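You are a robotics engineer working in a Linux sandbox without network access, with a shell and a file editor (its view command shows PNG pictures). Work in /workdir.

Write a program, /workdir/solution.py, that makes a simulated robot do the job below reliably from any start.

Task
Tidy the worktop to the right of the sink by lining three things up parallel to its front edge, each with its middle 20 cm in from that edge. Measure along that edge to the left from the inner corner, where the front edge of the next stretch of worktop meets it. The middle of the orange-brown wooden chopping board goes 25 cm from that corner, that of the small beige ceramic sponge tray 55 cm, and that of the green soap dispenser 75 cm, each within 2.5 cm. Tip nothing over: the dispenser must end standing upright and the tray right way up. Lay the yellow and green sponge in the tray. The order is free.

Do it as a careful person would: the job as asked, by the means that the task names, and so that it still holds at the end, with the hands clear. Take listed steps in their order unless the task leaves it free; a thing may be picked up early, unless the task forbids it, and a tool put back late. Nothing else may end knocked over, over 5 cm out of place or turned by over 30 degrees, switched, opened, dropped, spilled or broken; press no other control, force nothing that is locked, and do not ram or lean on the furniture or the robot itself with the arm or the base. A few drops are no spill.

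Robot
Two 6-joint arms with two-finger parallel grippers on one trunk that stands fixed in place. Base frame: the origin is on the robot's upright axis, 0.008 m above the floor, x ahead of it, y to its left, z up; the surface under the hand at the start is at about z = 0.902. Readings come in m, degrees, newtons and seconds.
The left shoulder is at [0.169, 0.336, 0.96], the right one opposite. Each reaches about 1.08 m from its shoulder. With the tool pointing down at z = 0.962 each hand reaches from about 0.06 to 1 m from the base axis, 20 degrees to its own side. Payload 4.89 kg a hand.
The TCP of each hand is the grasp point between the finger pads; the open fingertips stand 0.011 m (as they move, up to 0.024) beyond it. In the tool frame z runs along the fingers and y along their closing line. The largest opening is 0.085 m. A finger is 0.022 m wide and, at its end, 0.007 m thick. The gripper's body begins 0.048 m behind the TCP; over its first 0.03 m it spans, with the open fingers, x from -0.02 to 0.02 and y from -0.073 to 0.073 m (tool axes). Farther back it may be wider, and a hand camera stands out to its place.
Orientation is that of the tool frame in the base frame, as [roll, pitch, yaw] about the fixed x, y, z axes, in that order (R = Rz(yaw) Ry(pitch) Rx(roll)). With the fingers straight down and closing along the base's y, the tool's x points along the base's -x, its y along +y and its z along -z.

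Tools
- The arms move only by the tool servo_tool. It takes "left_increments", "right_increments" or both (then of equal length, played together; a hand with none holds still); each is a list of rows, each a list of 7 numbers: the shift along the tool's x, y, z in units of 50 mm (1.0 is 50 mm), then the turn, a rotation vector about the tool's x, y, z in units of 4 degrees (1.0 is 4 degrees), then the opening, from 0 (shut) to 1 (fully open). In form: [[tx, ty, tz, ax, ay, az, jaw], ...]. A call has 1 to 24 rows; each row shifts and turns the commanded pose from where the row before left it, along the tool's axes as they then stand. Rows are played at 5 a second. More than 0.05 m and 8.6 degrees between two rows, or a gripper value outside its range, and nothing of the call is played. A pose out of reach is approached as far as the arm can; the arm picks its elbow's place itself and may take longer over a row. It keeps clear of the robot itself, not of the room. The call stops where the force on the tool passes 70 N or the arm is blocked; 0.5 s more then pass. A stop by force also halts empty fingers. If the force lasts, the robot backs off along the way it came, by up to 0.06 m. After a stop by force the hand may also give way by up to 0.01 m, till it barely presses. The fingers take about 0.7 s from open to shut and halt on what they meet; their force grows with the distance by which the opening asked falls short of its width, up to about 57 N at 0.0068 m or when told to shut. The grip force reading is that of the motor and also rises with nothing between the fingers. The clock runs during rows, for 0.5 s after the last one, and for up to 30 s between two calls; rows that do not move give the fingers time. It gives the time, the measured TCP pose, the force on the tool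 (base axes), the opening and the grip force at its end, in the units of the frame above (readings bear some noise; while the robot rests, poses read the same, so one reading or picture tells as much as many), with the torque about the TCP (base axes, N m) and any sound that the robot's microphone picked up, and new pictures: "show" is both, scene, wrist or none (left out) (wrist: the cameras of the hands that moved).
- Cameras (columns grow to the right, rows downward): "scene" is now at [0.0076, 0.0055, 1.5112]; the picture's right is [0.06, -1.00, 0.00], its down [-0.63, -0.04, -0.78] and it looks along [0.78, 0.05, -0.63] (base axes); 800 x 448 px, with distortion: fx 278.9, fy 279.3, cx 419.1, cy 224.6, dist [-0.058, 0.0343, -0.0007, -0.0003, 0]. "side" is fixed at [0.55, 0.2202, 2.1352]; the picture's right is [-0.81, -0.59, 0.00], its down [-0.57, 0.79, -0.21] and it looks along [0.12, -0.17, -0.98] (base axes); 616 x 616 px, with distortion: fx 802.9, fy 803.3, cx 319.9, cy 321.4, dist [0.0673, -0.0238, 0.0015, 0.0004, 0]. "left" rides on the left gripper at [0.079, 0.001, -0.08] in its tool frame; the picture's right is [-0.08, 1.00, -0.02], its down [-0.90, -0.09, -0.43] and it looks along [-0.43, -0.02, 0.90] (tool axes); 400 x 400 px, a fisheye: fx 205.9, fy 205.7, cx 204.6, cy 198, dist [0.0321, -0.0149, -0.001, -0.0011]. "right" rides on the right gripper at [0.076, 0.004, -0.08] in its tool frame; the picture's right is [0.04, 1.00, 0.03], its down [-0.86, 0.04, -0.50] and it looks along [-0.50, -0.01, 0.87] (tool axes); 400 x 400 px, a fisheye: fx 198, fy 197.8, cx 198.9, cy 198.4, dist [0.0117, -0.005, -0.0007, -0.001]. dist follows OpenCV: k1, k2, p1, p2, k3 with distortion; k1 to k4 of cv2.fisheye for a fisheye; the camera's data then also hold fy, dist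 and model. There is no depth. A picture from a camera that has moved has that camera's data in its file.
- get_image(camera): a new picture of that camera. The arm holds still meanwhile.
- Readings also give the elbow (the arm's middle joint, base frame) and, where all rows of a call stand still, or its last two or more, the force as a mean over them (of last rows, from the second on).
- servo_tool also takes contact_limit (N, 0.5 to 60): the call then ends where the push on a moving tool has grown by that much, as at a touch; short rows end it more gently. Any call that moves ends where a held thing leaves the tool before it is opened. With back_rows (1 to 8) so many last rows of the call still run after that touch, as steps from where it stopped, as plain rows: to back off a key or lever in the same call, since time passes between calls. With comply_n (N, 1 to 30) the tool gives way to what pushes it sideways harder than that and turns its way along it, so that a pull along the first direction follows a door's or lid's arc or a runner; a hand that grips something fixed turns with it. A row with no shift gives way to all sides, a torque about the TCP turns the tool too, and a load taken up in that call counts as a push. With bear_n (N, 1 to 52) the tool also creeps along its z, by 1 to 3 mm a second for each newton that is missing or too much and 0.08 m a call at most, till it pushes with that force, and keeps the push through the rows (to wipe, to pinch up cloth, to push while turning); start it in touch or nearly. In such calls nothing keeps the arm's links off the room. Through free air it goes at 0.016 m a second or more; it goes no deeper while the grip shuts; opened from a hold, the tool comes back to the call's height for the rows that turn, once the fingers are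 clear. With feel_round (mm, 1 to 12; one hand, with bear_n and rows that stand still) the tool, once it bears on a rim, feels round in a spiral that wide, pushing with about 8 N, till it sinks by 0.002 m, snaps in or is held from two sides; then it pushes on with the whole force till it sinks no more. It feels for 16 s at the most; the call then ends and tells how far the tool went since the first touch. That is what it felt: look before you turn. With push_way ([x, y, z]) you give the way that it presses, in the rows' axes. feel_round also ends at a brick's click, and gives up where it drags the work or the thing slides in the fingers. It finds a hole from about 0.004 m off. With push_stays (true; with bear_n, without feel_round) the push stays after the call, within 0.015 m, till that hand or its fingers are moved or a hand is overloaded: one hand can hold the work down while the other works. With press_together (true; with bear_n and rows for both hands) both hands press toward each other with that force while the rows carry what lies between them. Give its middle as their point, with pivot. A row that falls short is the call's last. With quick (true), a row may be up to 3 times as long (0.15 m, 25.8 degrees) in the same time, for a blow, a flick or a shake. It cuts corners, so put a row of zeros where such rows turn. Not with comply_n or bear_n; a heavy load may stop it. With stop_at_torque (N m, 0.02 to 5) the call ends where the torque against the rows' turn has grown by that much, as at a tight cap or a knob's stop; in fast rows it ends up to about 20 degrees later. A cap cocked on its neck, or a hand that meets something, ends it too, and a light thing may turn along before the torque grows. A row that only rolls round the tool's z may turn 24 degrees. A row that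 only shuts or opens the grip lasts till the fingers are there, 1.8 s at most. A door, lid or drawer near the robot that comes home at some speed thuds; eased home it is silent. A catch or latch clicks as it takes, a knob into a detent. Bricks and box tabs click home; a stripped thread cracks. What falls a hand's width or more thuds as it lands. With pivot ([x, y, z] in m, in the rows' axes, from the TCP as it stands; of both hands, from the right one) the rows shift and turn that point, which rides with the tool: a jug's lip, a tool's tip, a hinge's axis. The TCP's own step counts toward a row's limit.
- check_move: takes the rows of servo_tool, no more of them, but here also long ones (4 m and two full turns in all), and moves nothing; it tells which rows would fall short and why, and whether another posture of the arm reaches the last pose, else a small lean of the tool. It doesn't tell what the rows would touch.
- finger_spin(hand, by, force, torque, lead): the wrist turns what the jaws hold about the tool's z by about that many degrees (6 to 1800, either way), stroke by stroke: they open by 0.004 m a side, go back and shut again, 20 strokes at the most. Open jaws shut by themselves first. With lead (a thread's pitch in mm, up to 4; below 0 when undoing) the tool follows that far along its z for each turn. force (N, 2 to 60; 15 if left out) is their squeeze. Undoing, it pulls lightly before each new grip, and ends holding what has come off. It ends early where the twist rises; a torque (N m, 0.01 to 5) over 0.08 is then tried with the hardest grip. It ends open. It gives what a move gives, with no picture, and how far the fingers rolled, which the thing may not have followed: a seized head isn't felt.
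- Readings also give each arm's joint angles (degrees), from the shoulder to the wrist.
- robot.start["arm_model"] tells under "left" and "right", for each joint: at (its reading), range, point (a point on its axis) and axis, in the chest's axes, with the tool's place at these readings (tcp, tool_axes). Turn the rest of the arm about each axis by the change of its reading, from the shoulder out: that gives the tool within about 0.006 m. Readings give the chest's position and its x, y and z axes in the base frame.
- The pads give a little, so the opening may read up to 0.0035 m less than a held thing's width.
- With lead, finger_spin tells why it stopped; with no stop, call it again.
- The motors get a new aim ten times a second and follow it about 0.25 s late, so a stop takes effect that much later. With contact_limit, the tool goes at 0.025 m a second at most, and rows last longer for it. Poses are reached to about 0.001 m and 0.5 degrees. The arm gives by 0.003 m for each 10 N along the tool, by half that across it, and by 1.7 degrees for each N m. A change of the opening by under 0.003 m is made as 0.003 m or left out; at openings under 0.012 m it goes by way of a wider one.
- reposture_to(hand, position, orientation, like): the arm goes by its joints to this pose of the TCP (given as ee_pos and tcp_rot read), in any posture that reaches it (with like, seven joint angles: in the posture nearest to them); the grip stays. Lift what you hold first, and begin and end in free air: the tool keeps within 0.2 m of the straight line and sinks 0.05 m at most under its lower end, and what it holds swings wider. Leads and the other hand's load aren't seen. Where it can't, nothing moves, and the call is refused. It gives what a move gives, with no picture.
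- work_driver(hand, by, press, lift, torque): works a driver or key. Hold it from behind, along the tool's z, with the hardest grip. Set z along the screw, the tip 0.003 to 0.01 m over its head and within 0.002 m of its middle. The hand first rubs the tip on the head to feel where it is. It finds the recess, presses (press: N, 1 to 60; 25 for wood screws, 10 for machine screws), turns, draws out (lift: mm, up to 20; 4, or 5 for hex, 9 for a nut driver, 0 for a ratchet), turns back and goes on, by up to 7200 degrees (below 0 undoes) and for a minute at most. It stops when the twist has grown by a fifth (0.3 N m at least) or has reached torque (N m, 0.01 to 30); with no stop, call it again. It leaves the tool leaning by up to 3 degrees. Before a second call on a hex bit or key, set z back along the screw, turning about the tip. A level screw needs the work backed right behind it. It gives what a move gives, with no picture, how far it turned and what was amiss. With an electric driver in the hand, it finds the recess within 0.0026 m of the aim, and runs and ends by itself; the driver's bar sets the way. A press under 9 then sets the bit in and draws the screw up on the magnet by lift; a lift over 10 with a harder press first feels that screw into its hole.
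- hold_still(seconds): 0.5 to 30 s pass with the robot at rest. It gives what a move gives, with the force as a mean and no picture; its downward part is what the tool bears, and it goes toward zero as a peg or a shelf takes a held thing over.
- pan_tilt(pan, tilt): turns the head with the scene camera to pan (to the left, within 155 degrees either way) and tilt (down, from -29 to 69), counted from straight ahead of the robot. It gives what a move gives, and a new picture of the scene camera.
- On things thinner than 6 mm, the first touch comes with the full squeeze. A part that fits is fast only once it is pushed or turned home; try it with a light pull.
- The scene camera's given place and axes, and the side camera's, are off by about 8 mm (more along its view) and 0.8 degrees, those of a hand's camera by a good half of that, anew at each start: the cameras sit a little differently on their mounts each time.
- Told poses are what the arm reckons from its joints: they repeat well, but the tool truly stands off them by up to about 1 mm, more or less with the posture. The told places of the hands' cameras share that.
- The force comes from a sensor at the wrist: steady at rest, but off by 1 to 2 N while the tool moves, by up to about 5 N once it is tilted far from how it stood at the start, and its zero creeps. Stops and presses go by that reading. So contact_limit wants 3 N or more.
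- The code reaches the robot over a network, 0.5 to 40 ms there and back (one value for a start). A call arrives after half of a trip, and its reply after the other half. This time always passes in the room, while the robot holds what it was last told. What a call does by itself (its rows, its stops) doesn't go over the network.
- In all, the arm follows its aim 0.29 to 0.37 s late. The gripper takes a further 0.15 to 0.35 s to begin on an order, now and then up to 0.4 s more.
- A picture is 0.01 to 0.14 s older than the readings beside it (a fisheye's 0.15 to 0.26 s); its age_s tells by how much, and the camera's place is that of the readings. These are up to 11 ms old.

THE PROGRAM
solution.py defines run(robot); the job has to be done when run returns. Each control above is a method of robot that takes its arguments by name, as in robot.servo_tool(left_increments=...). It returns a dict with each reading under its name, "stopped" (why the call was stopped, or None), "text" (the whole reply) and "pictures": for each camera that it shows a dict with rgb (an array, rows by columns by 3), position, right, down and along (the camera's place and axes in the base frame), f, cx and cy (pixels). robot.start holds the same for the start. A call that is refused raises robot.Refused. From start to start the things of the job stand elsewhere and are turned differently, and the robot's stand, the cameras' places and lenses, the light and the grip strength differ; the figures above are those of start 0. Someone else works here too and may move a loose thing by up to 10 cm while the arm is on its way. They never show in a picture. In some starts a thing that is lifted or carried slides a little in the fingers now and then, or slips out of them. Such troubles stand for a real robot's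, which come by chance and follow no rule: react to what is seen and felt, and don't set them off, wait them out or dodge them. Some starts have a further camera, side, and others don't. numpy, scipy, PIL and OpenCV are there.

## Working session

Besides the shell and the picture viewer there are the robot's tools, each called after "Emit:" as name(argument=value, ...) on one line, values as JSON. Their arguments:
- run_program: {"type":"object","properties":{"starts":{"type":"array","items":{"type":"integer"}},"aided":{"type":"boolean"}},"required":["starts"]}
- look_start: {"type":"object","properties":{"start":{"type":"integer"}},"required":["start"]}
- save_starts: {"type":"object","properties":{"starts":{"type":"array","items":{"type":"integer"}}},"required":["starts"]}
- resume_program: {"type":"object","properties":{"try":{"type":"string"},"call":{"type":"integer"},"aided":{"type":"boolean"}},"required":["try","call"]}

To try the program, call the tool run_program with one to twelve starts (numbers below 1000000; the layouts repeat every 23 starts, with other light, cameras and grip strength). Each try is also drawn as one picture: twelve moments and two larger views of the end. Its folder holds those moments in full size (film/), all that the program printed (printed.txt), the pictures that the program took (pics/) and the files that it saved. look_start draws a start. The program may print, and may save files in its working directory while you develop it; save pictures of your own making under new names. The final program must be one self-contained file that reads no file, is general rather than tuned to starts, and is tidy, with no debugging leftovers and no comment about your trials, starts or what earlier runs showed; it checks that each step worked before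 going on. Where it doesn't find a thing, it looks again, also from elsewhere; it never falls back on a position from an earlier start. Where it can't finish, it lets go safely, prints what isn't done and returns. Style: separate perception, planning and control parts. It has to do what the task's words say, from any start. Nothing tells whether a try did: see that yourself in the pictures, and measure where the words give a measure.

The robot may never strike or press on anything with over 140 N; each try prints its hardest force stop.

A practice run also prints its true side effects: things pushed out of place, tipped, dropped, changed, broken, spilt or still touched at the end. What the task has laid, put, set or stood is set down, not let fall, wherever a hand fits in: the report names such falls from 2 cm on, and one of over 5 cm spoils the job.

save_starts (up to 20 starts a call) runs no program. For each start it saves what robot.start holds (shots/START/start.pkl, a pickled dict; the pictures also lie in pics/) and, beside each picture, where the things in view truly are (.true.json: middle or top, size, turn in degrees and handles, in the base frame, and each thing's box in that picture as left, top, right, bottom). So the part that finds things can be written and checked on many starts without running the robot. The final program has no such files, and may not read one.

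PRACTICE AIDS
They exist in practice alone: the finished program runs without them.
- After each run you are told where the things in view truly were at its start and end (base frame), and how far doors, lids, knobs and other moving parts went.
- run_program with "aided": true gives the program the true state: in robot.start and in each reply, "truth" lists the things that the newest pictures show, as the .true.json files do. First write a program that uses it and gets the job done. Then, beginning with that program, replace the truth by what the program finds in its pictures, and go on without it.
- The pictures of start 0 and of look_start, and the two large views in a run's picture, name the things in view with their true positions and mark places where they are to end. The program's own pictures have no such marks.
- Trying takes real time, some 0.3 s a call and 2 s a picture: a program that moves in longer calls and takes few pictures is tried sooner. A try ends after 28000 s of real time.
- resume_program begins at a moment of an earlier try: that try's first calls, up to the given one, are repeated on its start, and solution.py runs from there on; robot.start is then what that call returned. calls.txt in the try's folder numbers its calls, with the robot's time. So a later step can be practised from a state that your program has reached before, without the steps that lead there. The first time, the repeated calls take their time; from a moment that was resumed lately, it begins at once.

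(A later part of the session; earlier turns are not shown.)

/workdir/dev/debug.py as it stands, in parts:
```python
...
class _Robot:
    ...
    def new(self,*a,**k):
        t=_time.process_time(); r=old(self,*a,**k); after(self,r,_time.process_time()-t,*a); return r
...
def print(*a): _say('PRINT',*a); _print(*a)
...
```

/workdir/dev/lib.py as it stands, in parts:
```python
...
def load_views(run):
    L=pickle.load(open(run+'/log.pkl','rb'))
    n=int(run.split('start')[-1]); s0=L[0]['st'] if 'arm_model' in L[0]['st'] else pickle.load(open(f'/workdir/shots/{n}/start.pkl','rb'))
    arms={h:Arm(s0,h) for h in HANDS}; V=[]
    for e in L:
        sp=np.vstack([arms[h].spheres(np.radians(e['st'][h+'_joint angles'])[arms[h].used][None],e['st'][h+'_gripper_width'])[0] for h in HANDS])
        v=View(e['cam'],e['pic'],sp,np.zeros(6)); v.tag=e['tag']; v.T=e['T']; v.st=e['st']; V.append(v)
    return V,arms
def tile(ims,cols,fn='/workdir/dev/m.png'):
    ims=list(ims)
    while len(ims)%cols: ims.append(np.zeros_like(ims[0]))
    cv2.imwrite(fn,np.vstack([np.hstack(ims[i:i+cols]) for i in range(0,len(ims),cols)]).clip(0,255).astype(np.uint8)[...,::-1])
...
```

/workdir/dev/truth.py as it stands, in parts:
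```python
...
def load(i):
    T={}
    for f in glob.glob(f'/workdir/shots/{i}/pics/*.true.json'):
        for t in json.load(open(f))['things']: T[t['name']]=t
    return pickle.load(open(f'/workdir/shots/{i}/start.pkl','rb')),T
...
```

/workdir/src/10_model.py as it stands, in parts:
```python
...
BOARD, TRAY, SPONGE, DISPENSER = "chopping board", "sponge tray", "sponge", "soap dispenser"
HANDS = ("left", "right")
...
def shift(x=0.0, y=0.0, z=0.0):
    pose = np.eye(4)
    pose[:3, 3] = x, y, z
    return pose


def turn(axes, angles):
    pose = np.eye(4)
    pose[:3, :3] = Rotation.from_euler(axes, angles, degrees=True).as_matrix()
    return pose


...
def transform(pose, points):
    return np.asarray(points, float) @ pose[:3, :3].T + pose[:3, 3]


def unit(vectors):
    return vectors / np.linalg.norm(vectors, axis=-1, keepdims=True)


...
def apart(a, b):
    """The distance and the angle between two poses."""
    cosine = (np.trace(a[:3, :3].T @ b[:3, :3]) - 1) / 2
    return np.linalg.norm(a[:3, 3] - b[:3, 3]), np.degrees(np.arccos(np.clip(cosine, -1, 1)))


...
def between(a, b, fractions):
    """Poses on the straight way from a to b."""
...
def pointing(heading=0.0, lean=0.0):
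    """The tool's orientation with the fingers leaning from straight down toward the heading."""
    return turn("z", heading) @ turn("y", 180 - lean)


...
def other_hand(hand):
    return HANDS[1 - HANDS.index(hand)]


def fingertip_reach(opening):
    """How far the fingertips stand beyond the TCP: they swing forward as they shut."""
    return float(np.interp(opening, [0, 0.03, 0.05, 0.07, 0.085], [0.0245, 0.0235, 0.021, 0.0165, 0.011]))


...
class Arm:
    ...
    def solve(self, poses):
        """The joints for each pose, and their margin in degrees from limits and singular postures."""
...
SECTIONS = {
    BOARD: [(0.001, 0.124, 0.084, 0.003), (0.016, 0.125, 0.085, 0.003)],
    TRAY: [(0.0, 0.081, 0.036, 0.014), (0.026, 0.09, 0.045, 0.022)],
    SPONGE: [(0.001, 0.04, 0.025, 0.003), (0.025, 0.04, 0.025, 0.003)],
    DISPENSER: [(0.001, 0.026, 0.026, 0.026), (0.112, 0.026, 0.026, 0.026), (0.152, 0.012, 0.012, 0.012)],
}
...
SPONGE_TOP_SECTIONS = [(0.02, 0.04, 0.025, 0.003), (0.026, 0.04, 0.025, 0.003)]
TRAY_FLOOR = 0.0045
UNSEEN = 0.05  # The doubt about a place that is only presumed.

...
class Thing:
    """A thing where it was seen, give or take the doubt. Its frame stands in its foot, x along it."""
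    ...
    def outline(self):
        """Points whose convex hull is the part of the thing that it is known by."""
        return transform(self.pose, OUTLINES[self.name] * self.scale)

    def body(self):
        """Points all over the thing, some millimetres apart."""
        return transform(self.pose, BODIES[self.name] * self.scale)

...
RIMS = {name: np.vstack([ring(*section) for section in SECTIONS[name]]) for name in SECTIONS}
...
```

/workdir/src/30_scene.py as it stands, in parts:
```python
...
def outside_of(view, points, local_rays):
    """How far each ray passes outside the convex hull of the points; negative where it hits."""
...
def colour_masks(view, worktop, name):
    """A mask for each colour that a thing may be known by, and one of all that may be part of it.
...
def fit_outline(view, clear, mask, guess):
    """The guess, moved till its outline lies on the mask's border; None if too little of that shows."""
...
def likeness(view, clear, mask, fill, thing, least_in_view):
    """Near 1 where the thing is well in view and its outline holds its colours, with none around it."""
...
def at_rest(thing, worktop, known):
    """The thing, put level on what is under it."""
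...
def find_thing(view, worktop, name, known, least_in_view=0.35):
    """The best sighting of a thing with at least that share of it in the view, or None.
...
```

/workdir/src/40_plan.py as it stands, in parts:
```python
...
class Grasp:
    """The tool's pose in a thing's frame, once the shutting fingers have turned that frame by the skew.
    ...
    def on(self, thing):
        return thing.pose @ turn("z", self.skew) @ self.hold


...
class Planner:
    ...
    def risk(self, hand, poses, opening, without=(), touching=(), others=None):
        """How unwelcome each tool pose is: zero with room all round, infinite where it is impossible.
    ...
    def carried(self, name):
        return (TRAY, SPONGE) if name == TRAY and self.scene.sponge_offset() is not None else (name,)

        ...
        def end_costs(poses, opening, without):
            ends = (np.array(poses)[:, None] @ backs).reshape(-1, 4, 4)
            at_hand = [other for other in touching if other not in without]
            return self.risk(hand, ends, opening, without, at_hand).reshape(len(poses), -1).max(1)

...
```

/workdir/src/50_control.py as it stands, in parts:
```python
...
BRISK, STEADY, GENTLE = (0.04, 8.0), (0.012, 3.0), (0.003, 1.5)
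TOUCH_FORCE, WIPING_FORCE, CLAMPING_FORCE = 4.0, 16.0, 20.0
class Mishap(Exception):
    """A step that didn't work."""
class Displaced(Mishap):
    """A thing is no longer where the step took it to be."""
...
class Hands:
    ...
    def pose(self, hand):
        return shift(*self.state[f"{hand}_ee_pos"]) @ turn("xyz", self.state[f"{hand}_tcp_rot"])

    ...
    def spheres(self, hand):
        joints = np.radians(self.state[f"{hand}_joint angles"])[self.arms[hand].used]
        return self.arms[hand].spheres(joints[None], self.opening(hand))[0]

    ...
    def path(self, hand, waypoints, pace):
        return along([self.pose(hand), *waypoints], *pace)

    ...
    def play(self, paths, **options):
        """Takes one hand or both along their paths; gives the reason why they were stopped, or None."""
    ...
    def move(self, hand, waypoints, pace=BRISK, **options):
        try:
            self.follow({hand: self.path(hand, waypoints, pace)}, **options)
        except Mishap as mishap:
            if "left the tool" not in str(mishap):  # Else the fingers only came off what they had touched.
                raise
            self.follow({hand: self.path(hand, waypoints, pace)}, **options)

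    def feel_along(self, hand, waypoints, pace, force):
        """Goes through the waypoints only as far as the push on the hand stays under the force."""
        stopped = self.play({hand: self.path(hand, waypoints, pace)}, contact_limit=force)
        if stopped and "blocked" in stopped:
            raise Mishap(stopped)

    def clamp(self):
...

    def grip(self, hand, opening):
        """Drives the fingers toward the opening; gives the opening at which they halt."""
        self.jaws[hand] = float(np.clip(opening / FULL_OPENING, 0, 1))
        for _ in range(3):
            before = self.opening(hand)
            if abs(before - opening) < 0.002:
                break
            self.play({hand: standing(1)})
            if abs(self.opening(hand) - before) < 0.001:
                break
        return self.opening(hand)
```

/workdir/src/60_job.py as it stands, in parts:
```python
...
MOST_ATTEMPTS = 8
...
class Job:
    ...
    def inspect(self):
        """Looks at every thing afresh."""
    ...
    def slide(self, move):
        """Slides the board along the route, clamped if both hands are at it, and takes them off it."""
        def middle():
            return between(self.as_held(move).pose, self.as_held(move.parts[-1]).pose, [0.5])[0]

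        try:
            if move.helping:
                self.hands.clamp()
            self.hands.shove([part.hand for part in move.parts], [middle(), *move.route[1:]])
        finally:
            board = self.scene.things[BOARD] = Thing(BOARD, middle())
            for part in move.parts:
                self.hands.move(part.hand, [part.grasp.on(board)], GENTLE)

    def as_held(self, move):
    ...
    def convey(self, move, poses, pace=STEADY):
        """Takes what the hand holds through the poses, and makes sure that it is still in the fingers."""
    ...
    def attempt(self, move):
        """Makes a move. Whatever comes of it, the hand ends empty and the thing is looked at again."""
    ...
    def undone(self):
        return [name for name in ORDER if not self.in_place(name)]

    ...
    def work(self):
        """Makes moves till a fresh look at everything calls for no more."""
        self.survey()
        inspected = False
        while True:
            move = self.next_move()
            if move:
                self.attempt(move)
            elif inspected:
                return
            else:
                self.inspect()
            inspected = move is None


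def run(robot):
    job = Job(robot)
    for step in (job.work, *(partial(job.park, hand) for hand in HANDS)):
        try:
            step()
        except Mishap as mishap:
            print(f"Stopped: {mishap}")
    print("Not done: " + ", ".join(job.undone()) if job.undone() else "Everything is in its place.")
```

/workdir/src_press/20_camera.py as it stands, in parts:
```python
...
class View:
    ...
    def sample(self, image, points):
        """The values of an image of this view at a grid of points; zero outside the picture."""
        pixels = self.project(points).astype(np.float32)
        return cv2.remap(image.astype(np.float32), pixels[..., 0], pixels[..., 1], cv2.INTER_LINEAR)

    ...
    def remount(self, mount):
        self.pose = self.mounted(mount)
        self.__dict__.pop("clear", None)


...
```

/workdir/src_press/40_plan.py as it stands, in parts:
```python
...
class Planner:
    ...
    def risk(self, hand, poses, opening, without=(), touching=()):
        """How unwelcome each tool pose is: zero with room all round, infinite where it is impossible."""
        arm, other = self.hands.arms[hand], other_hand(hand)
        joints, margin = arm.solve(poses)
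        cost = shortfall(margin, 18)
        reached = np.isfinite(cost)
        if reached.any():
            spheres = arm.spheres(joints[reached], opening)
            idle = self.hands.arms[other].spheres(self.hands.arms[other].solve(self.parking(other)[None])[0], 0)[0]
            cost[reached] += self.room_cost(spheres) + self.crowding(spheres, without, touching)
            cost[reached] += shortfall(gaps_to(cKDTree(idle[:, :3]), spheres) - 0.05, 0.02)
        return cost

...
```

Emit:
run_program(starts=[54,67,48], aided=true)

```text
start 54: the program ran to its end; ended at 313 s after 221 calls; force stops 0; side effects: none; picture: runs/021_start54/film.png
truly, at the start (base frame, m): soap dispenser middle [0.89, 0.079, 0.984], turned -22.0 degrees; sink worktop top [0.456, -0.196, 0.9], turned -95.0 degrees; wooden chopping board middle [0.402, -0.457, 0.909], turned -75.0 degrees; sponge tray middle [0.663, 0.025, 0.913], turned -91.0 degrees; sponge middle [0.871, -0.217, 0.914]; worktop socket left switch middle [0.899, -0.59, 1.128], turned to 10.0 degrees (shut -10.0, open 10.0); whisk middle [0.661, -0.244, 0.916], turned -138.0 degrees; worktop socket right switch middle [0.897, -0.612, 1.128], turned to 10.0 degrees (shut -10.0, open 10.0); mixer tap spout middle [0.86, 0.566, 1.162], turned to 42.0 degrees (shut 0.0, open 60.0)
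truly, at the end (base frame, m): soap dispenser middle [0.527, 0.007, 0.984], turned -20.0 degrees; sink worktop top [0.456, -0.196, 0.9], turned -95.0 degrees; wooden chopping board middle [0.48, -0.496, 0.909], turned -95.0 degrees; sponge tray middle [0.509, -0.192, 0.913], turned -95.0 degrees; sponge middle [0.508, -0.193, 0.918]; mixer tap spout middle [0.86, 0.566, 1.162], turned to 42.0 degrees (shut 0.0, open 60.0)
truly, parts that move: worktop socket left switch turns from -10 (shut) to 10 (open) degrees: 10 at the start, 10 to 10 on the way, 10 at the end; worktop socket right switch turns from -10 (shut) to 10 (open) degrees: 10 at the start, 10 to 10 on the way, 10 at the end; mixer tap spout turns from 0 (shut) to 60 (open) degrees: 42 at the start, 42 to 42 on the way, 42 at the end; soap dispenser pump slides from 0 (shut) to 13 (open) mm: -0 at the start, -0 to -0 on the way, -0 at the end; tin cupboard door turns from 0 (shut) to 100 (open) degrees: 0 at the start, 0 to 0 on the way, 0 at the end
Everything is in its place.

start 67: the program ran to its end; ended at 315 s after 233 calls; force stops 0; side effects: none; picture: runs/021_start67/film.png
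truly, at the start (base frame, m): soap dispenser middle [0.855, 0.177, 0.984], turned 49.0 degrees; sink worktop top [0.399, -0.102, 0.901], turned -93.0 degrees; wooden chopping board middle [0.347, -0.221, 0.909], turned -73.0 degrees; sponge tray middle [0.714, 0.139, 0.914], turned -89.0 degrees; sponge middle [0.75, -0.267, 0.914]; mixer tap spout middle [0.767, 0.677, 1.163], turned to 42.0 degrees (shut 0.0, open 60.0); whisk middle [0.676, -0.097, 0.915], turned -135.0 degrees; worktop socket left switch middle [0.859, -0.476, 1.128], turned to 10.0 degrees (shut -10.0, open 10.0); worktop socket right switch middle [0.858, -0.498, 1.128], turned to 10.0 degrees (shut -10.0, open 10.0)
truly, at the end (base frame, m): soap dispenser middle [0.459, 0.105, 0.984], turned 48.0 degrees; sink worktop top [0.399, -0.102, 0.901], turned -93.0 degrees; wooden chopping board middle [0.436, -0.4, 0.909], turned -93.0 degrees; sponge tray middle [0.45, -0.096, 0.914], turned -92.0 degrees; sponge middle [0.449, -0.096, 0.918]; mixer tap spout middle [0.767, 0.677, 1.163], turned to 42.0 degrees (shut 0.0, open 60.0); worktop socket left switch middle [0.859, -0.476, 1.128], turned to 10.0 degrees (shut -10.0, open 10.0); worktop socket right switch middle [0.858, -0.498, 1.128], turned to 10.0 degrees (shut -10.0, open 10.0)
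truly, parts that move: mixer tap spout turns from 0 (shut) to 60 (open) degrees: 42 at the start, 42 to 42 on the way, 42 at the end; worktop socket left switch turns from -10 (shut) to 10 (open) degrees: 10 at the start, 10 to 10 on the way, 10 at the end; worktop socket right switch turns from -10 (shut) to 10 (open) degrees: 10 at the start, 10 to 10 on the way, 10 at the end; soap dispenser pump slides from 0 (shut) to 13 (open) mm: -0 at the start, -0 to -0 on the way, -0 at the end; tin cupboard door turns from 0 (shut) to 100 (open) degrees: 0 at the start, 0 to 0 on the way, 0 at the end
Starting again with the chopping board: it lies elsewhere now
Everything is in its place.

start 48: the program ran to its end; ended at 329 s after 233 calls; force stops 0; side effects: none; picture: runs/021_start48/film.png
truly, at the start (base frame, m): soap dispenser middle [0.936, 0.18, 0.997], turned 145.0 degrees; sink worktop top [0.516, -0.031, 0.914], turned -92.0 degrees; wooden chopping board middle [0.568, -0.03, 0.922], turned -72.0 degrees; sponge tray middle [0.76, 0.144, 0.927], turned -88.0 degrees; sponge middle [0.886, -0.221, 0.927]; whisk middle [0.787, -0.105, 0.928], turned -76.0 degrees
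truly, at the end (base frame, m): soap dispenser middle [0.574, 0.177, 0.997], turned 147.0 degrees; sink worktop top [0.516, -0.031, 0.914], turned -92.0 degrees; wooden chopping board middle [0.557, -0.328, 0.922], turned -92.0 degrees; sponge tray middle [0.566, -0.032, 0.927], turned -92.0 degrees; sponge middle [0.566, -0.025, 0.931]; glass worktop saver middle [0.262, -0.783, 0.916], turned -92.0 degrees; air fryer heat dial middle [0.55, -0.902, 1.149], turned to 0.0 degrees (shut 0.0, open 240.0); soap dispenser pump middle [0.582, 0.172, 1.102], slid to -0.0 (shut 0.0, open 0.013)
truly, parts that move: worktop socket left switch turns from -10 (shut) to 10 (open) degrees: 10 at the start, 10 to 10 on the way, 10 at the end; worktop socket right switch turns from -10 (shut) to 10 (open) degrees: 10 at the start, 10 to 10 on the way, 10 at the end; soap dispenser pump slides from 0 (shut) to 13 (open) mm: -0 at the start, -0 to -0 on the way, -0 at the end; air fryer heat dial turns from 0 (shut) to 240 (open) degrees: 0 at the start, 0 to 0 on the way, 0 at the end
Starting again with the sponge tray: it lies elsewhere now
Everything is in its place.
```

```bash
cd /workdir && for s in 54 67 48; do grep -B1 -E "PLAN" runs/021_start$s/debug.txt | grep -v "^--" | head -8 | sed -E 's/ (tray|onge|nser)\([^)]*\)//g' | cut -c1-110; done; grep -l "slipped\|in the fingers" runs/*/printed.txt; grep -h "Starting again" runs/0{10,11,14,15,20,21}_*/printed.txt | cut -c1-90 | sort | uniq -c; awk 'length>110' src/*.py | wc -l
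```

```text
 45.9 stock oard(u0.276 v0.118 d6 s1.00 e[ 0 -1]/-1 t0) 567 3.8s
 45.9 PLAN chopping board right c3.0 g0.0 skew0 hop0 rough0 0.2s
 80.8 #13 r oard(u0.297 v0.182 d2 s0.99 e[ 0 -2]/0 t0)
 80.8 PLAN chopping board right c1.3 g0.3 skew0 hop0 rough0 1.7s
130.6 #22 r oard(u0.244 v0.201 d3 s0.99 e[ 2 -2]/-1 t0)
130.6 PLAN sponge tray left c0.5 g0.0 skew0 hop0 rough0 0.2s
175.4 #29 l
175.4 PLAN sponge right c2.8 g0.1 skew180 hop7 rough0 6.1s
 42.3 stock oard(u0.418 v0.104 d5 s0.99 e[ 1 -1]/-0 t0) 363 4.0s
 42.3 PLAN chopping board left c2.3 g0.0 skew0 hop0 rough0 0.1s
 59.8 #11 l oard(u0.347 v0.114 d3 s1.00 e[ 1 -1]/-0 t0)
 59.8 PLAN chopping board right c1.7 g0.0 skew0 hop0 rough0 0.1s
 90.9 #16 r oard(u0.371 v0.178 d2 s0.99 e[ 0 -1]/-1 t0)
 90.9 PLAN chopping board right c1.2 g0.3 skew0 hop0 rough0 1.8s
139.4 #25 r oard(u0.243 v0.201 d4 s0.99 e[ 2 -1]/-0 t0)
139.4 PLAN sponge tray left c0.5 g0.0 skew0 hop0 rough0 0.2s
 46.4 stock oard(u0.544 v0.203 d5 s1.00 e[2 1]/0 t0) 552 4.3s
 46.4 PLAN chopping board left c1.5 g0.0 skew0 hop0 rough0 0.1s
 77.7 #13 l oard(u0.480 v0.225 d4 s0.99 e[0 0]/0 t0)
 77.7 PLAN chopping board right c1.0 g0.3 skew0 hop0 rough0 1.5s
133.4 #22 r oard(u0.242 v0.202 d4 s0.98 e[ 3 -3]/-1 t0)
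133.4 PLAN sponge tray left c0.5 g0.0 skew0 hop0 rough0 0.2s
156.7 #25 l
156.7 PLAN sponge tray left c1.7 g0.0 skew0 hop2 rough0 1.1s
      3 Starting again with the chopping board: it doesn't show where it was
     11 Starting again with the chopping board: it lies elsewhere now
      3 Starting again with the chopping board: the hand fell short
      1 Starting again with the soap dispenser: it lies elsewhere now
      2 Starting again with the sponge tray: it doesn't show where it was
      5 Starting again with the sponge tray: it lies elsewhere now
      1 Starting again with the sponge tray: the right hand has no free way
      8 Starting again with the sponge: it lies elsewhere now
      1 Starting again with the sponge: stopped in row 10 (right hand): the arm was blocked (forea
      1 Starting again with the sponge: stopped in row 14 (right hand): the arm was blocked; the c
      4 Starting again with the sponge: the right hand has no free way
16
```

```bash
cd /workdir && python - <<'E'
import re,glob,numpy as np
n=0
for f in sorted(glob.glob('runs/0*/debug.txt')):
    if int(f[5:8])<9: continue
    cur=None; H=[]
    def flush():
        global n
        if len(H)>=2:
            n+=1; d=np.linalg.norm(H[1][0]-H[0][0])
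            if d>2.5: print(f[5:-10],cur,H[0],H[1])
    for l in open(f):
        if 'PLAN' in l: flush(); H=[]; cur=' '.join(l.split()[2:4])
        m=re.search(r'held true centre \[([^\]]*)\] tilt (\S+) foot (\S+)',l)
        if m: H.append((np.array(m.group(1).split(),float),m.group(2),m.group(3)))
print(n); 
E
grep -h "left the tool" runs/0{09,10,11,14,15,20,21}_*/debug.txt | wc -l
```

```text
010_start11 sponge tray (array([-0.2, -0.8, 13.9]), '0', '0.012') (array([ 0.1, -0.8, 11.4]), '0', '0.010')
010_start19 soap dispenser (array([-1.9,  0.3, 83.8]), '0', '0.010') (array([-1.6,  0. , 79.1]), '0', '0.005')
011_start24 sponge tray (array([ 0. , -0.3, 14.6]), '0', '0.013') (array([-0.2, -1.4, 11.7]), '1', '0.010')
011_start24 soap dispenser (array([-6. , -0.3, 85. ]), '0', '0.010') (array([-6. , -0.3, 80.6]), '0', '0.007')
015_start53 soap dispenser (array([-1.3, -0.5, 82.1]), '0', '0.008') (array([ 3.3, -0.4, 72.4]), '0', '0.000')
015_start57 sponge tray (array([-1.8, -2.2, 12.9]), '0', '0.010') (array([-1.8, -3.8,  5.8]), '0', '0.005')
020_start60 sponge tray (array([-0.8, -1.4, 12.7]), '0', '0.011') (array([-1.1, -2.8,  8.5]), '0', '0.006')
020_start61 sponge tray (array([ 0.7, -1.3, 13. ]), '0', '0.011') (array([ 0.7, -2.1,  9.8]), '1', '0.007')
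020_start61 soap dispenser (array([ 0.6, -0.5, 82.9]), '0', '0.007') (array([-0.8, -0.3, 77.8]), '0', '0.004')
170
36
```

```bash
cd /workdir && awk 'length>110 {print FILENAME":"FNR": "$0}' src/*.py; cat src/*.py > /tmp/all.py; python - <<'E'
import ast,re,collections
s=open('/tmp/all.py').read(); t=ast.parse(s)
names=collections.Counter(re.findall(r'[A-Za-z_]\w*',s))
for n in ast.walk(t):
    if isinstance(n,(ast.FunctionDef,ast.ClassDef)) and names[n.name]<2: print('unused def',n.name)
    if isinstance(n,ast.Name) and isinstance(n.ctx,ast.Store) and names[n.id]<2: print('unused var',n.id)
    if isinstance(n,ast.alias) and names[n.asname or n.name]<2: print('unused import',n.name)
    if isinstance(n,ast.FunctionDef):
        st={x.id for x in ast.walk(n) if isinstance(x,ast.Name) and isinstance(x.ctx,ast.Store)}|{a.arg for a in n.args.args}; ld={x.id for x in ast.walk(n) if isinstance(x,ast.Name) and isinstance(x.ctx,ast.Load)}
        if st-ld-{'_','self'}: print(n.name,st-ld)
E
```

```text
src/20_camera.py:68:         share_lit = np.bincount(off_axis[lit], minlength=90) / (np.bincount(off_axis.ravel(), minlength=90) + 1)
src/30_scene.py:143:     masks = {BOARD: [orange], TRAY: [beige], SPONGE: [pad, foam], DISPENSER: [verdant & (green - red > 0.4)]}[name]
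src/30_scene.py:165:             yield Thing(name, shift(*(nearest[:2] + SECTIONS[name][0][1] * unit((nearest - view.eye)[:2])), level))
src/30_scene.py:276:             sightings = list(filter(None, (find_thing(view, self.worktop, name, self.things) for view in views)))
src/30_scene.py:298:             moved = np.linalg.norm(new.place - old.place) + np.radians(abs(real_change)) * SECTIONS[name][0][1]
src/40_plan.py:80:         tips = turn("z", heading) @ shift(-out * tray.scale, offset, 0.0105) @ pointing(0, 18) @ turn("z", spin)
src/40_plan.py:176:             spheres, other = arm.spheres(joints[reached], opening), other_arm.spheres(other_arm.solve(others)[0], 0)
src/40_plan.py:187:         return sum(self.risk(hand, poses, move.grasp.opening, self.carried(move.name), (), tools.get(other_hand(hand)))
src/40_plan.py:236:         """A move for the first of these things that has a comfortable one, else the least awkward; or None."""
src/40_plan.py:274:         goals = [shift(*spot) @ turn("z", angle) for spot in spots[order[:6:3]] for angle in range(0, 360, 45)]
src/40_plan.py:327:             for goal, place, extra in zip(goals, places, end_costs(places, grasp.opening, self.carried(name))):
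src/40_plan.py:376:         return over if np.isfinite(self.risk(move.hand, way, move.grasp.opening, (SPONGE, TRAY))).all() else None
src/60_job.py:189:         self.convey(move, [shift(0, 0, move.route[-1][2, 3] - pose[2, 3]) @ pose for pose in move.route[::-1]])
src/60_job.py:199:             self.hands.feel_along(hand, [shift(0, 0, -beyond) @ lying.pose @ move.grasp.hold], GENTLE, TOUCH_FORCE)
src/60_job.py:266:             return offset is not None and (np.abs(transform(offset, RIMS[SPONGE])[:, :2]) < (0.085, 0.04)).all()
src/60_job.py:276:         names = [name for name in self.undone() if name in self.scene.things and self.attempts[name] < MOST_ATTEMPTS]
unused def run
```

```bash
cd /workdir && python - <<'E'
def sub(p,*pairs):
    s=open(p).read()
    for a,b in pairs:
        assert s.count(a)==1,(p,a)
        s=s.replace(a,b)
    open(p,'w').write(s)
sub('src/20_camera.py',("""        share_lit = np.bincount(off_axis[lit], minlength=90) / (np.bincount(off_axis.ravel(), minlength=90) + 1)
""","""        share_lit = np.bincount(off_axis.ravel(), lit.ravel()) / (np.bincount(off_axis.ravel()) + 1)
"""))
sub('src/30_scene.py',
("""    masks = {BOARD: [orange], TRAY: [beige], SPONGE: [pad, foam], DISPENSER: [verdant & (green - red > 0.4)]}[name]
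""","""    bottle = verdant & (green - red > 0.4)
    masks = {BOARD: [orange], TRAY: [beige], SPONGE: [pad, foam], DISPENSER: [bottle]}[name]
"""),
("""            yield Thing(name, shift(*(nearest[:2] + SECTIONS[name][0][1] * unit((nearest - view.eye)[:2])), level))
""","""            middle = nearest[:2] + SECTIONS[name][0][1] * unit((nearest - view.eye)[:2])
            yield Thing(name, shift(*middle, level))
"""),
("""            sightings = list(filter(None, (find_thing(view, self.worktop, name, self.things) for view in views)))
""","""            sightings = [find_thing(view, self.worktop, name, self.things) for view in views]
            sightings = [thing for thing in sightings if thing]
"""),
("""            moved = np.linalg.norm(new.place - old.place) + np.radians(abs(real_change)) * SECTIONS[name][0][1]
""","""            moved = apart(new.pose, old.pose)[0] + np.radians(abs(real_change)) * SECTIONS[name][0][1]
"""))
sub('src/40_plan.py',
("""        tips = turn("z", heading) @ shift(-out * tray.scale, offset, 0.0105) @ pointing(0, 18) @ turn("z", spin)
        yield Grasp(tips @ shift(0, 0, -fingertip_reach(0)), 0.028, cost)
""","""        tips = turn("z", heading) @ shift(-out * tray.scale, offset, 0.0105) @ pointing(0, 18)
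        yield Grasp(tips @ turn("z", spin) @ shift(0, 0, -fingertip_reach(0)), 0.028, cost)
"""),
("""            spheres, other = arm.spheres(joints[reached], opening), other_arm.spheres(other_arm.solve(others)[0], 0)
""","""            spheres = arm.spheres(joints[reached], opening)
            other = other_arm.spheres(other_arm.solve(others)[0], 0)
"""),
("""        return sum(self.risk(hand, poses, move.grasp.opening, self.carried(move.name), (), tools.get(other_hand(hand)))
""","""        carried = self.carried(move.name)
        return sum(self.risk(hand, poses, move.grasp.opening, carried, others=tools.get(other_hand(hand)))
"""),
('''"""A move for the first of these things that has a comfortable one, else the least awkward; or None."""''','''"""The first comfortable move for one of these things, else the least awkward; or None."""'''),
("""        goals = [shift(*spot) @ turn("z", angle) for spot in spots[order[:6:3]] for angle in range(0, 360, 45)]
""","""        goals = [shift(*spot) @ turn("z", 45 * step) for spot in spots[order[:6:3]] for step in range(8)]
"""),
("""            for goal, place, extra in zip(goals, places, end_costs(places, grasp.opening, self.carried(name))):
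""","""            extras = end_costs(places, grasp.opening, self.carried(name))
            for goal, place, extra in zip(goals, places, extras):
"""),
("""        return over if np.isfinite(self.risk(move.hand, way, move.grasp.opening, (SPONGE, TRAY))).all() else None
""","""        risk = self.risk(move.hand, way, move.grasp.opening, (SPONGE, TRAY))
        return over if np.isfinite(risk).all() else None
"""))
sub('src/50_control.py',
("""        stopped = self.play({hand: self.path(hand, waypoints, pace)}, contact_limit=force)
        if stopped and "blocked" in stopped:
            raise Mishap(stopped)
""","""        self.play({hand: self.path(hand, waypoints, pace)}, contact_limit=force)
"""),
("""    def grip(self, hand, opening):""",'''    def ease_off(self, targets):
        """Draws the hands back to poses close by, all at once, so that neither pushes the thing on."""
        fractions = np.linspace(0, 1, 7)
        self.play({hand: between(self.pose(hand), pose, fractions) for hand, pose in targets.items()})

    def grip(self, hand, opening):'''))
sub('src/60_job.py',
("""            for part in move.parts:
                self.hands.move(part.hand, [part.grasp.on(board)], GENTLE)
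""","""            self.hands.ease_off({part.hand: part.grasp.on(board) for part in move.parts})
"""),
("""        self.convey(move, [shift(0, 0, move.route[-1][2, 3] - pose[2, 3]) @ pose for pose in move.route[::-1]])
""","""        height = move.route[-1][2, 3]
        self.convey(move, [shift(0, 0, height - pose[2, 3]) @ pose for pose in move.route[::-1]])
"""),
("""            self.hands.feel_along(hand, [shift(0, 0, -beyond) @ lying.pose @ move.grasp.hold], GENTLE, TOUCH_FORCE)
""","""            lowest = shift(0, 0, -beyond) @ lying.pose @ move.grasp.hold
            self.hands.feel_along(hand, [lowest], GENTLE, TOUCH_FORCE)
"""),
("""            return offset is not None and (np.abs(transform(offset, RIMS[SPONGE])[:, :2]) < (0.085, 0.04)).all()
""","""            return offset is not None and (np.abs(transform(offset, RIMS[SPONGE])[:, :2]) < TRAY_INSIDE).all()
"""),
("""        names = [name for name in self.undone() if name in self.scene.things and self.attempts[name] < MOST_ATTEMPTS]
""","""        names = [name for name in self.undone()
                 if name in self.scene.things and self.attempts[name] < MOST_ATTEMPTS]
"""),
("""            if move:
                self.attempt(move)
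            elif inspected:
                return
            else:
                self.inspect()
            inspected = move is None
""","""            if move is None and inspected:
                return
            inspected = move is None
            try_step(self.inspect if inspected else partial(self.attempt, move))
"""),
("""def run(robot):
    job = Job(robot)
    for step in (job.work, *(partial(job.park, hand) for hand in HANDS)):
        try:
            step()
        except Mishap as mishap:
            print(f"Stopped: {mishap}")
""","""def try_step(step):
    try:
        step()
    except Mishap as mishap:
        print(f"A step was broken off: {mishap}")


def run(robot):
    job = Job(robot)
    try_step(job.work)
    for hand in HANDS:
        try_step(partial(job.park, hand))
"""))
sub('src/10_model.py',("TRAY_FLOOR = 0.0045\n","TRAY_FLOOR, TRAY_INSIDE = 0.0045, (0.085, 0.04)\n"))
E
awk 'length>110 {print FILENAME":"FNR": "$0}' src/*.py
cat > dev/inject_slip.py <<'E'

# dev only: open the fingers once in the middle of each thing's carry, to exercise the recovery path
_done=set(); _convey=Job.convey
def _c(self,move,poses,pace=STEADY):
    if len(poses)>6 and move.name not in _done:
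        _done.add(move.name); k=int(len(poses)*(0.35+0.3*(hash(round(self.scene.worktop[0,3],3))%10)/10))
        _convey(self,move,poses[:k],pace); self.hands.grip(move.hand,{TRAY:0.016,SPONGE:0.062,DISPENSER:0.06}[move.name]); self.hands.holding=False
        raise Displaced("it slipped out of the fingers (injected)")
    return _convey(self,move,poses,pace)
Job.convey=_c
E
cat src/*.py dev/debug.py dev/inject_slip.py > solution.py && python -c "import solution"
```

```text
(no output)
```

Emit:
run_program(starts=[49,55,58,62,66], aided=true)

```text
start 49: the program ran to its end; ended at 436 s after 318 calls; force stops 0; side effects: none; picture: runs/022_start49/film.png
truly, at the start (base frame, m): soap dispenser middle [0.811, 0.11, 0.99], turned 80.0 degrees; sink worktop top [0.458, -0.12, 0.906], turned -97.0 degrees; wooden chopping board middle [0.417, -0.183, 0.915], turned -77.0 degrees; sponge tray middle [0.654, 0.098, 0.919], turned -93.0 degrees; sponge middle [0.81, -0.203, 0.919]; whisk middle [0.66, -0.138, 0.922], turned -101.0 degrees; worktop socket left switch middle [0.892, -0.524, 1.134], turned to 10.0 degrees (shut -10.0, open 10.0); worktop socket right switch middle [0.889, -0.546, 1.134], turned to 10.0 degrees (shut -10.0, open 10.0)
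truly, at the end (base frame, m): soap dispenser middle [0.528, 0.084, 0.99], turned 77.0 degrees; sink worktop top [0.458, -0.12, 0.906], turned -97.0 degrees; wooden chopping board middle [0.474, -0.414, 0.915], turned -97.0 degrees; sponge tray middle [0.509, -0.115, 0.919], turned -97.0 degrees; sponge middle [0.509, -0.114, 0.923]
truly, parts that move: worktop socket left switch turns from -10 (shut) to 10 (open) degrees: 10 at the start, 10 to 10 on the way, 10 at the end; worktop socket right switch turns from -10 (shut) to 10 (open) degrees: 10 at the start, 10 to 10 on the way, 10 at the end; soap dispenser pump slides from 0 (shut) to 13 (open) mm: -0 at the start, -0 to -0 on the way, -0 at the end; baking cupboard door turns from 0 (shut) to 100 (open) degrees: 0 at the start, 0 to 0 on the way, 0 at the end
Starting again with the sponge tray: it slipped out of the fingers (injected)
Starting again with the sponge: it slipped out of the fingers (injected)
Starting again with the soap dispenser: it slipped out of the fingers (injected)
Everything is in its place.

start 55: the program ran to its end; ended at 400 s after 280 calls; force stops 0; side effects: whisk was pushed out of place; picture: runs/022_start55/film.png
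truly, at the start (base frame, m): soap dispenser middle [0.881, 0.127, 0.996], turned -30.0 degrees; sink worktop top [0.467, -0.084, 0.913], turned -96.0 degrees; wooden chopping board middle [0.42, -0.126, 0.921], turned -76.0 degrees; sponge tray middle [0.843, -0.042, 0.926], turned -92.0 degrees; sponge middle [0.775, -0.308, 0.926]; whisk middle [0.718, -0.105, 0.927], turned -72.0 degrees; worktop socket left switch middle [0.903, -0.486, 1.14], turned to 10.0 degrees (shut -10.0, open 10.0); worktop socket right switch middle [0.9, -0.508, 1.14], turned to 10.0 degrees (shut -10.0, open 10.0)
truly, at the end (base frame, m): soap dispenser middle [0.54, 0.117, 0.996], turned -23.0 degrees; sink worktop top [0.467, -0.084, 0.913], turned -96.0 degrees; wooden chopping board middle [0.487, -0.379, 0.921], turned -97.0 degrees; sponge tray middle [0.521, -0.08, 0.926], turned -96.0 degrees; sponge middle [0.52, -0.079, 0.93]
truly, parts that move: worktop socket left switch turns from -10 (shut) to 10 (open) degrees: 10 at the start, 10 to 10 on the way, 10 at the end; worktop socket right switch turns from -10 (shut) to 10 (open) degrees: 10 at the start, 10 to 10 on the way, 10 at the end; soap dispenser pump slides from 0 (shut) to 13 (open) mm: -0 at the start, -0 to -0 on the way, -0 at the end; baking cupboard door turns from 0 (shut) to 100 (open) degrees: 0 at the start, 0 to 0 on the way, 0 at the end
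Starting again with the soap dispenser: it slipped out of the fingers (injected)
Starting again with the sponge tray: it slipped out of the fingers (injected)
Starting again with the sponge: it slipped out of the fingers (injected)
Everything is in its place.

start 58: the program ran to its end; ended at 369 s after 285 calls; force stops 0; side effects: none; picture: runs/022_start58/film.png
truly, at the start (base frame, m): soap dispenser middle [0.9, 0.194, 0.998], turned 86.0 degrees; sink worktop top [0.453, -0.033, 0.915], turned -90.0 degrees; wooden chopping board middle [0.447, -0.162, 0.923], turned -70.0 degrees; sponge tray middle [0.786, 0.021, 0.928], turned -86.0 degrees; sponge middle [0.79, -0.167, 0.928]; whisk middle [0.652, -0.061, 0.929], turned -71.0 degrees; soap dispenser pump middle [0.899, 0.184, 1.103], slid to -0.0 (shut 0.0, open 0.013); worktop socket left switch middle [0.93, -0.386, 1.142], turned to 10.0 degrees (shut -10.0, open 10.0)
truly, at the end (base frame, m): soap dispenser middle [0.5, 0.178, 0.998], turned 86.0 degrees; sink worktop top [0.453, -0.033, 0.915], turned -90.0 degrees; wooden chopping board middle [0.503, -0.323, 0.923], turned -91.0 degrees; sponge tray middle [0.505, -0.021, 0.928], turned -90.0 degrees; sponge middle [0.504, -0.021, 0.932]; soap dispenser pump middle [0.499, 0.169, 1.103], slid to -0.0 (shut 0.0, open 0.013); air fryer heat dial middle [0.511, -0.903, 1.15], turned to 0.0 degrees (shut 0.0, open 240.0); mixer tap spout middle [0.787, 0.762, 1.176], turned to 42.0 degrees (shut 0.0, open 60.0)
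truly, parts that move: soap dispenser pump slides from 0 (shut) to 13 (open) mm: -0 at the start, -0 to -0 on the way, -0 at the end; worktop socket left switch turns from -10 (shut) to 10 (open) degrees: 10 at the start, 10 to 10 on the way, 10 at the end; mixer tap spout turns from 0 (shut) to 60 (open) degrees: 42 at the start, 42 to 42 on the way, 42 at the end; worktop socket right switch turns from -10 (shut) to 10 (open) degrees: 10 at the start, 10 to 10 on the way, 10 at the end; air fryer heat dial turns from 0 (shut) to 240 (open) degrees: 0 at the start, 0 to 0 on the way, 0 at the end
Starting again with the sponge tray: it slipped out of the fingers (injected)
Starting again with the sponge: it slipped out of the fingers (injected)
Starting again with the soap dispenser: it slipped out of the fingers (injected)
Everything is in its place.

start 62: the program ran to its end; ended at 392 s after 304 calls; force stops 0; side effects: none; picture: runs/022_start62/film.png
truly, at the start (base frame, m): soap dispenser middle [0.901, 0.353, 0.999], turned 116.0 degrees; sink worktop top [0.505, -0.035, 0.916], turned -84.0 degrees; wooden chopping board middle [0.517, -0.244, 0.924], turned -64.0 degrees; sponge tray middle [0.808, 0.195, 0.928], turned -80.0 degrees; sponge middle [0.915, 0.044, 0.929]; whisk middle [0.81, -0.045, 0.93], turned -70.0 degrees; soap dispenser pump middle [0.905, 0.344, 1.104], slid to -0.0 (shut 0.0, open 0.013)
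truly, at the end (base frame, m): soap dispenser middle [0.534, 0.175, 0.999], turned 122.0 degrees; sink worktop top [0.505, -0.035, 0.916], turned -84.0 degrees; wooden chopping board middle [0.581, -0.32, 0.924], turned -84.0 degrees; sponge tray middle [0.56, -0.018, 0.928], turned -84.0 degrees; sponge middle [0.56, -0.019, 0.933]; mixer tap spout middle [0.754, 0.791, 1.177], turned to 42.0 degrees (shut 0.0, open 60.0); soap dispenser pump middle [0.539, 0.167, 1.104], slid to -0.0 (shut 0.0, open 0.013); glass worktop saver middle [0.353, -0.814, 0.918], turned -84.0 degrees
truly, parts that move: soap dispenser pump slides from 0 (shut) to 13 (open) mm: -0 at the start, -0 to -0 on the way, -0 at the end; mixer tap spout turns from 0 (shut) to 60 (open) degrees: 42 at the start, 42 to 42 on the way, 42 at the end; worktop socket right switch turns from -10 (shut) to 10 (open) degrees: 10 at the start, 10 to 10 on the way, 10 at the end; worktop socket left switch turns from -10 (shut) to 10 (open) degrees: 10 at the start, 10 to 10 on the way, 10 at the end; tap lever turns from 0 (shut) to 40 (open) degrees: 0 at the start, 0 to 0 on the way, 0 at the end
Starting again with the sponge tray: it slipped out of the fingers (injected)
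Starting again with the sponge: it slipped out of the fingers (injected)
Starting again with the soap dispenser: it slipped out of the fingers (injected)
Starting again with the soap dispenser: it doesn't show where it was
Everything is in its place.

start 66: the program ran to its end; ended at 358 s after 290 calls; force stops 0; side effects: none; picture: runs/022_start66/film.png
truly, at the start (base frame, m): soap dispenser middle [0.765, 0.24, 0.998], turned 146.0 degrees; sink worktop top [0.506, -0.075, 0.914], turned -90.0 degrees; wooden chopping board middle [0.583, -0.132, 0.923], turned -70.0 degrees; sponge tray middle [0.657, 0.121, 0.927], turned -86.0 degrees; sponge middle [0.888, 0.148, 0.927]; soap dispenser pump middle [0.773, 0.235, 1.103], slid to -0.0 (shut 0.0, open 0.013); whisk middle [0.775, -0.135, 0.929], turned -41.0 degrees; worktop socket left switch middle [0.984, -0.426, 1.142], turned to 10.0 degrees (shut -10.0, open 10.0); worktop socket right switch middle [0.984, -0.448, 1.142], turned to 10.0 degrees (shut -10.0, open 10.0)
truly, at the end (base frame, m): soap dispenser middle [0.555, 0.134, 0.998], turned 152.0 degrees; sink worktop top [0.506, -0.075, 0.914], turned -90.0 degrees; wooden chopping board middle [0.556, -0.366, 0.923], turned -91.0 degrees; sponge tray middle [0.56, -0.068, 0.927], turned -89.0 degrees; sponge middle [0.559, -0.068, 0.931]; mixer tap spout middle [0.836, 0.722, 1.176], turned to 42.0 degrees (shut 0.0, open 60.0)
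truly, parts that move: soap dispenser pump slides from 0 (shut) to 13 (open) mm: -0 at the start, -0 to -0 on the way, -0 at the end; worktop socket left switch turns from -10 (shut) to 10 (open) degrees: 10 at the start, 10 to 10 on the way, 10 at the end; worktop socket right switch turns from -10 (shut) to 10 (open) degrees: 10 at the start, 10 to 10 on the way, 10 at the end; mixer tap spout turns from 0 (shut) to 60 (open) degrees: 42 at the start, 42 to 42 on the way, 42 at the end
Starting again with the chopping board: it doesn't show where it was
Starting again with the sponge tray: it slipped out of the fingers (injected)
Starting again with the sponge: it slipped out of the fingers (injected)
Starting again with the soap dispenser: it slipped out of the fingers (injected)
Everything is in its place.
```

```bash
cd /workdir && cat src/*.py > solution.py; cat > dev/whisk.py <<'E'
import pickle,sys,glob,numpy as np
for d in sorted(sum((glob.glob('/workdir/runs/'+a+'*') for a in sys.argv[1:]),[])):
    try: L=pickle.load(open(d+'/log.pkl','rb'))
    except Exception: continue
    p=None; o=[]
    for i,e in enumerate(L):
        w=e['T'].get('whisk')
        if w is None: continue
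        if p is not None and (np.linalg.norm(np.subtract(w['centre'],p['centre']))>.004 or abs(w['yaw']-p['yaw'])>3): o.append('#%d %s %.0f'%(i,(1000*np.subtract(w['centre'],p['centre'])).round(),w['yaw']-p['yaw']))
        p=w
    if o: print(d[14:],*o)
E
python dev/whisk.py 010 011 014 015 020 021 022; grep -E "PLAN|PRINT|held" runs/022_start55/debug.txt | cut -c1-110; grep -A1 -B7 "doesn't show" runs/022_start62/debug.txt | cut -c1-150
```

```text
015_start63 #43 [-11.   5.   0.] -8
022_start55 #42 [67.  8. -4.] -19
 42.5 PLAN chopping board right c1.0 g0.3 skew0 hop0 rough0 1.7s
 99.6 PLAN soap dispenser right c0.3 g0.0 skew24 hop0 rough0 13.8s
148.2 #24 held true centre [-4.2  0.9 84.5] tilt 0 foot 0.009
153.8 #25 held true centre [-4.2 -0.  83.6] tilt 0 foot 0.010
155.1 PRINT Starting again with the soap dispenser: it slipped out of the fingers (injected)
158.9 PLAN soap dispenser right c0.3 g0.0 skew0 hop0 rough0 25.2s
207.5 #33 held true centre [-3.2  0.7 83.9] tilt 0 foot 0.009
212.5 #34 held true centre [-3.1  0.4 84. ] tilt 0 foot 0.009
219.6 PLAN sponge tray right c4.7 g0.0 skew0 hop10 rough0 12.5s
255.6 #40 held true centre [ 1.7  0.  13.4] tilt 0 foot 0.012
261.3 #41 held true centre [ 1.   0.1 13.2] tilt 0 foot 0.044
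263.6 PRINT Starting again with the sponge tray: it slipped out of the fingers (injected)
266.9 PLAN sponge tray right c1.9 g0.0 skew0 hop4 rough0 0.7s
287.6 #47 held true centre [ 1.2 -0.7 14. ] tilt 0 foot 0.044
293.0 #48 held true centre [ 1.  -1.1 13.8] tilt 0 foot 0.012
300.0 PLAN sponge right c1.7 g0.0 skew0 hop7 rough0 0.5s
324.2 #54 held true centre [-0.5  0.9  9.6] tilt None foot -0.912
329.5 #55 held true centre [-0.1  1.   9.7] tilt None foot -0.912
332.2 PRINT Starting again with the sponge: it slipped out of the fingers (injected)
335.9 PLAN sponge right c1.4 g0.0 skew0 hop7 rough0 0.3s
355.0 #61 held true centre [0.1 0.3 9.7] tilt None foot -0.912
360.1 #62 held true centre [0.2 0.3 9.2] tilt None foot -0.912
378.0 PLAN None 0.0s
396.7 PLAN None 0.0s
399.6 PRINT Everything is in its place.
310.0 #59 l nser(u0.828 v0.414 d9 s0.97 e[6 2]/0 t0)
310.0    servo l 3 {'contact_limit': 5.0} h0.1224 F [-2.1, 0.9, 3.5] M [-0.07, 0.32, 0.02] w 0.0851 0.0 
313.6 #60 l nser(u0.829 v0.412 d7 s0.99 e[4 3]/0 t0)
313.6    servo l 2 {'contact_limit': 5.0} h0.1093 F [-2.0, 0.6, 3.3] M [-0.04, 0.3, 0.05] w 0.0851 0.0 
316.6 #61 l nser(u0.828 v0.413 d8 s0.99 e[5 2]/0 t0)
316.6    servo l 3 {'contact_limit': 5.0} h0.0975 F [-2.3, 0.6, 3.4] M [-0.05, 0.32, 0.04] w 0.0851 0.1 
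319.8 #62 l
319.8 PRINT Starting again with the soap dispenser: it doesn't show where it was
324.0 #63 l nser(u0.828 v0.413 d8 s0.99 e[5 2]/0 t0)
```

```bash
cd /workdir && cat > dev/t34.py <<'E'
exec(open('/workdir/dev/lib.py').read())
name={'b':BOARD,'t':TRAY,'s':SPONGE,'d':DISPENSER}[sys.argv[1]]; ims=[]
for a in sys.argv[2:]:
  run,ids=a.split(':'); run='runs/'+run; V,arms=load_views(run); L=pickle.load(open(run+'/log.pkl','rb'))
  for i in map(int,ids.split(',')):
    v=V[i]; e=L[i]; v.remount(e['mount']); W=e['worktop']; K={n:Thing(n,*t) for n,t in e['things'].items()}
    masks,fill=colour_masks(v,W,name); im=v.rgb.copy(); m=masks[0]&v.clear
    im[~v.clear]//=3; im[m&~ndimage.binary_erosion(m)]=(255,0,255)
    th=fit_outline(v,v.clear,m,at_rest(K[name],W,K))
    if th:
        o=outside_of(v,th.outline(),v.pixel_rays); inner=v.clear&(o<-.001); around=v.clear&(o>.002)&(o<.01); im[np.abs(o)<.0004]=(255,255,0)
        print(i,'fill %.2f mask %.2f around %.2f inview %.2f scale %.2f'%(fill[inner].mean(),m[inner].mean(),m[around].mean(),v.sample(v.clear,th.body()[None,::5]).mean(),th.scale),'score %.2f'%likeness(v,v.clear,m,fill,th,.35))
    ims.append(im[::-1,::-1])
tile(ims,3)
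E
python dev/t34.py d 022_start62:60,61,62
```

```text
60 fill 0.97 mask 0.52 around 0.04 inview 1.00 scale 0.99 score 0.93
61 fill 0.95 mask 0.49 around 0.06 inview 0.93 scale 0.99 score 0.88
62 fill 0.79 mask 0.32 around 0.06 inview 0.77 scale 0.99 score 0.69
```

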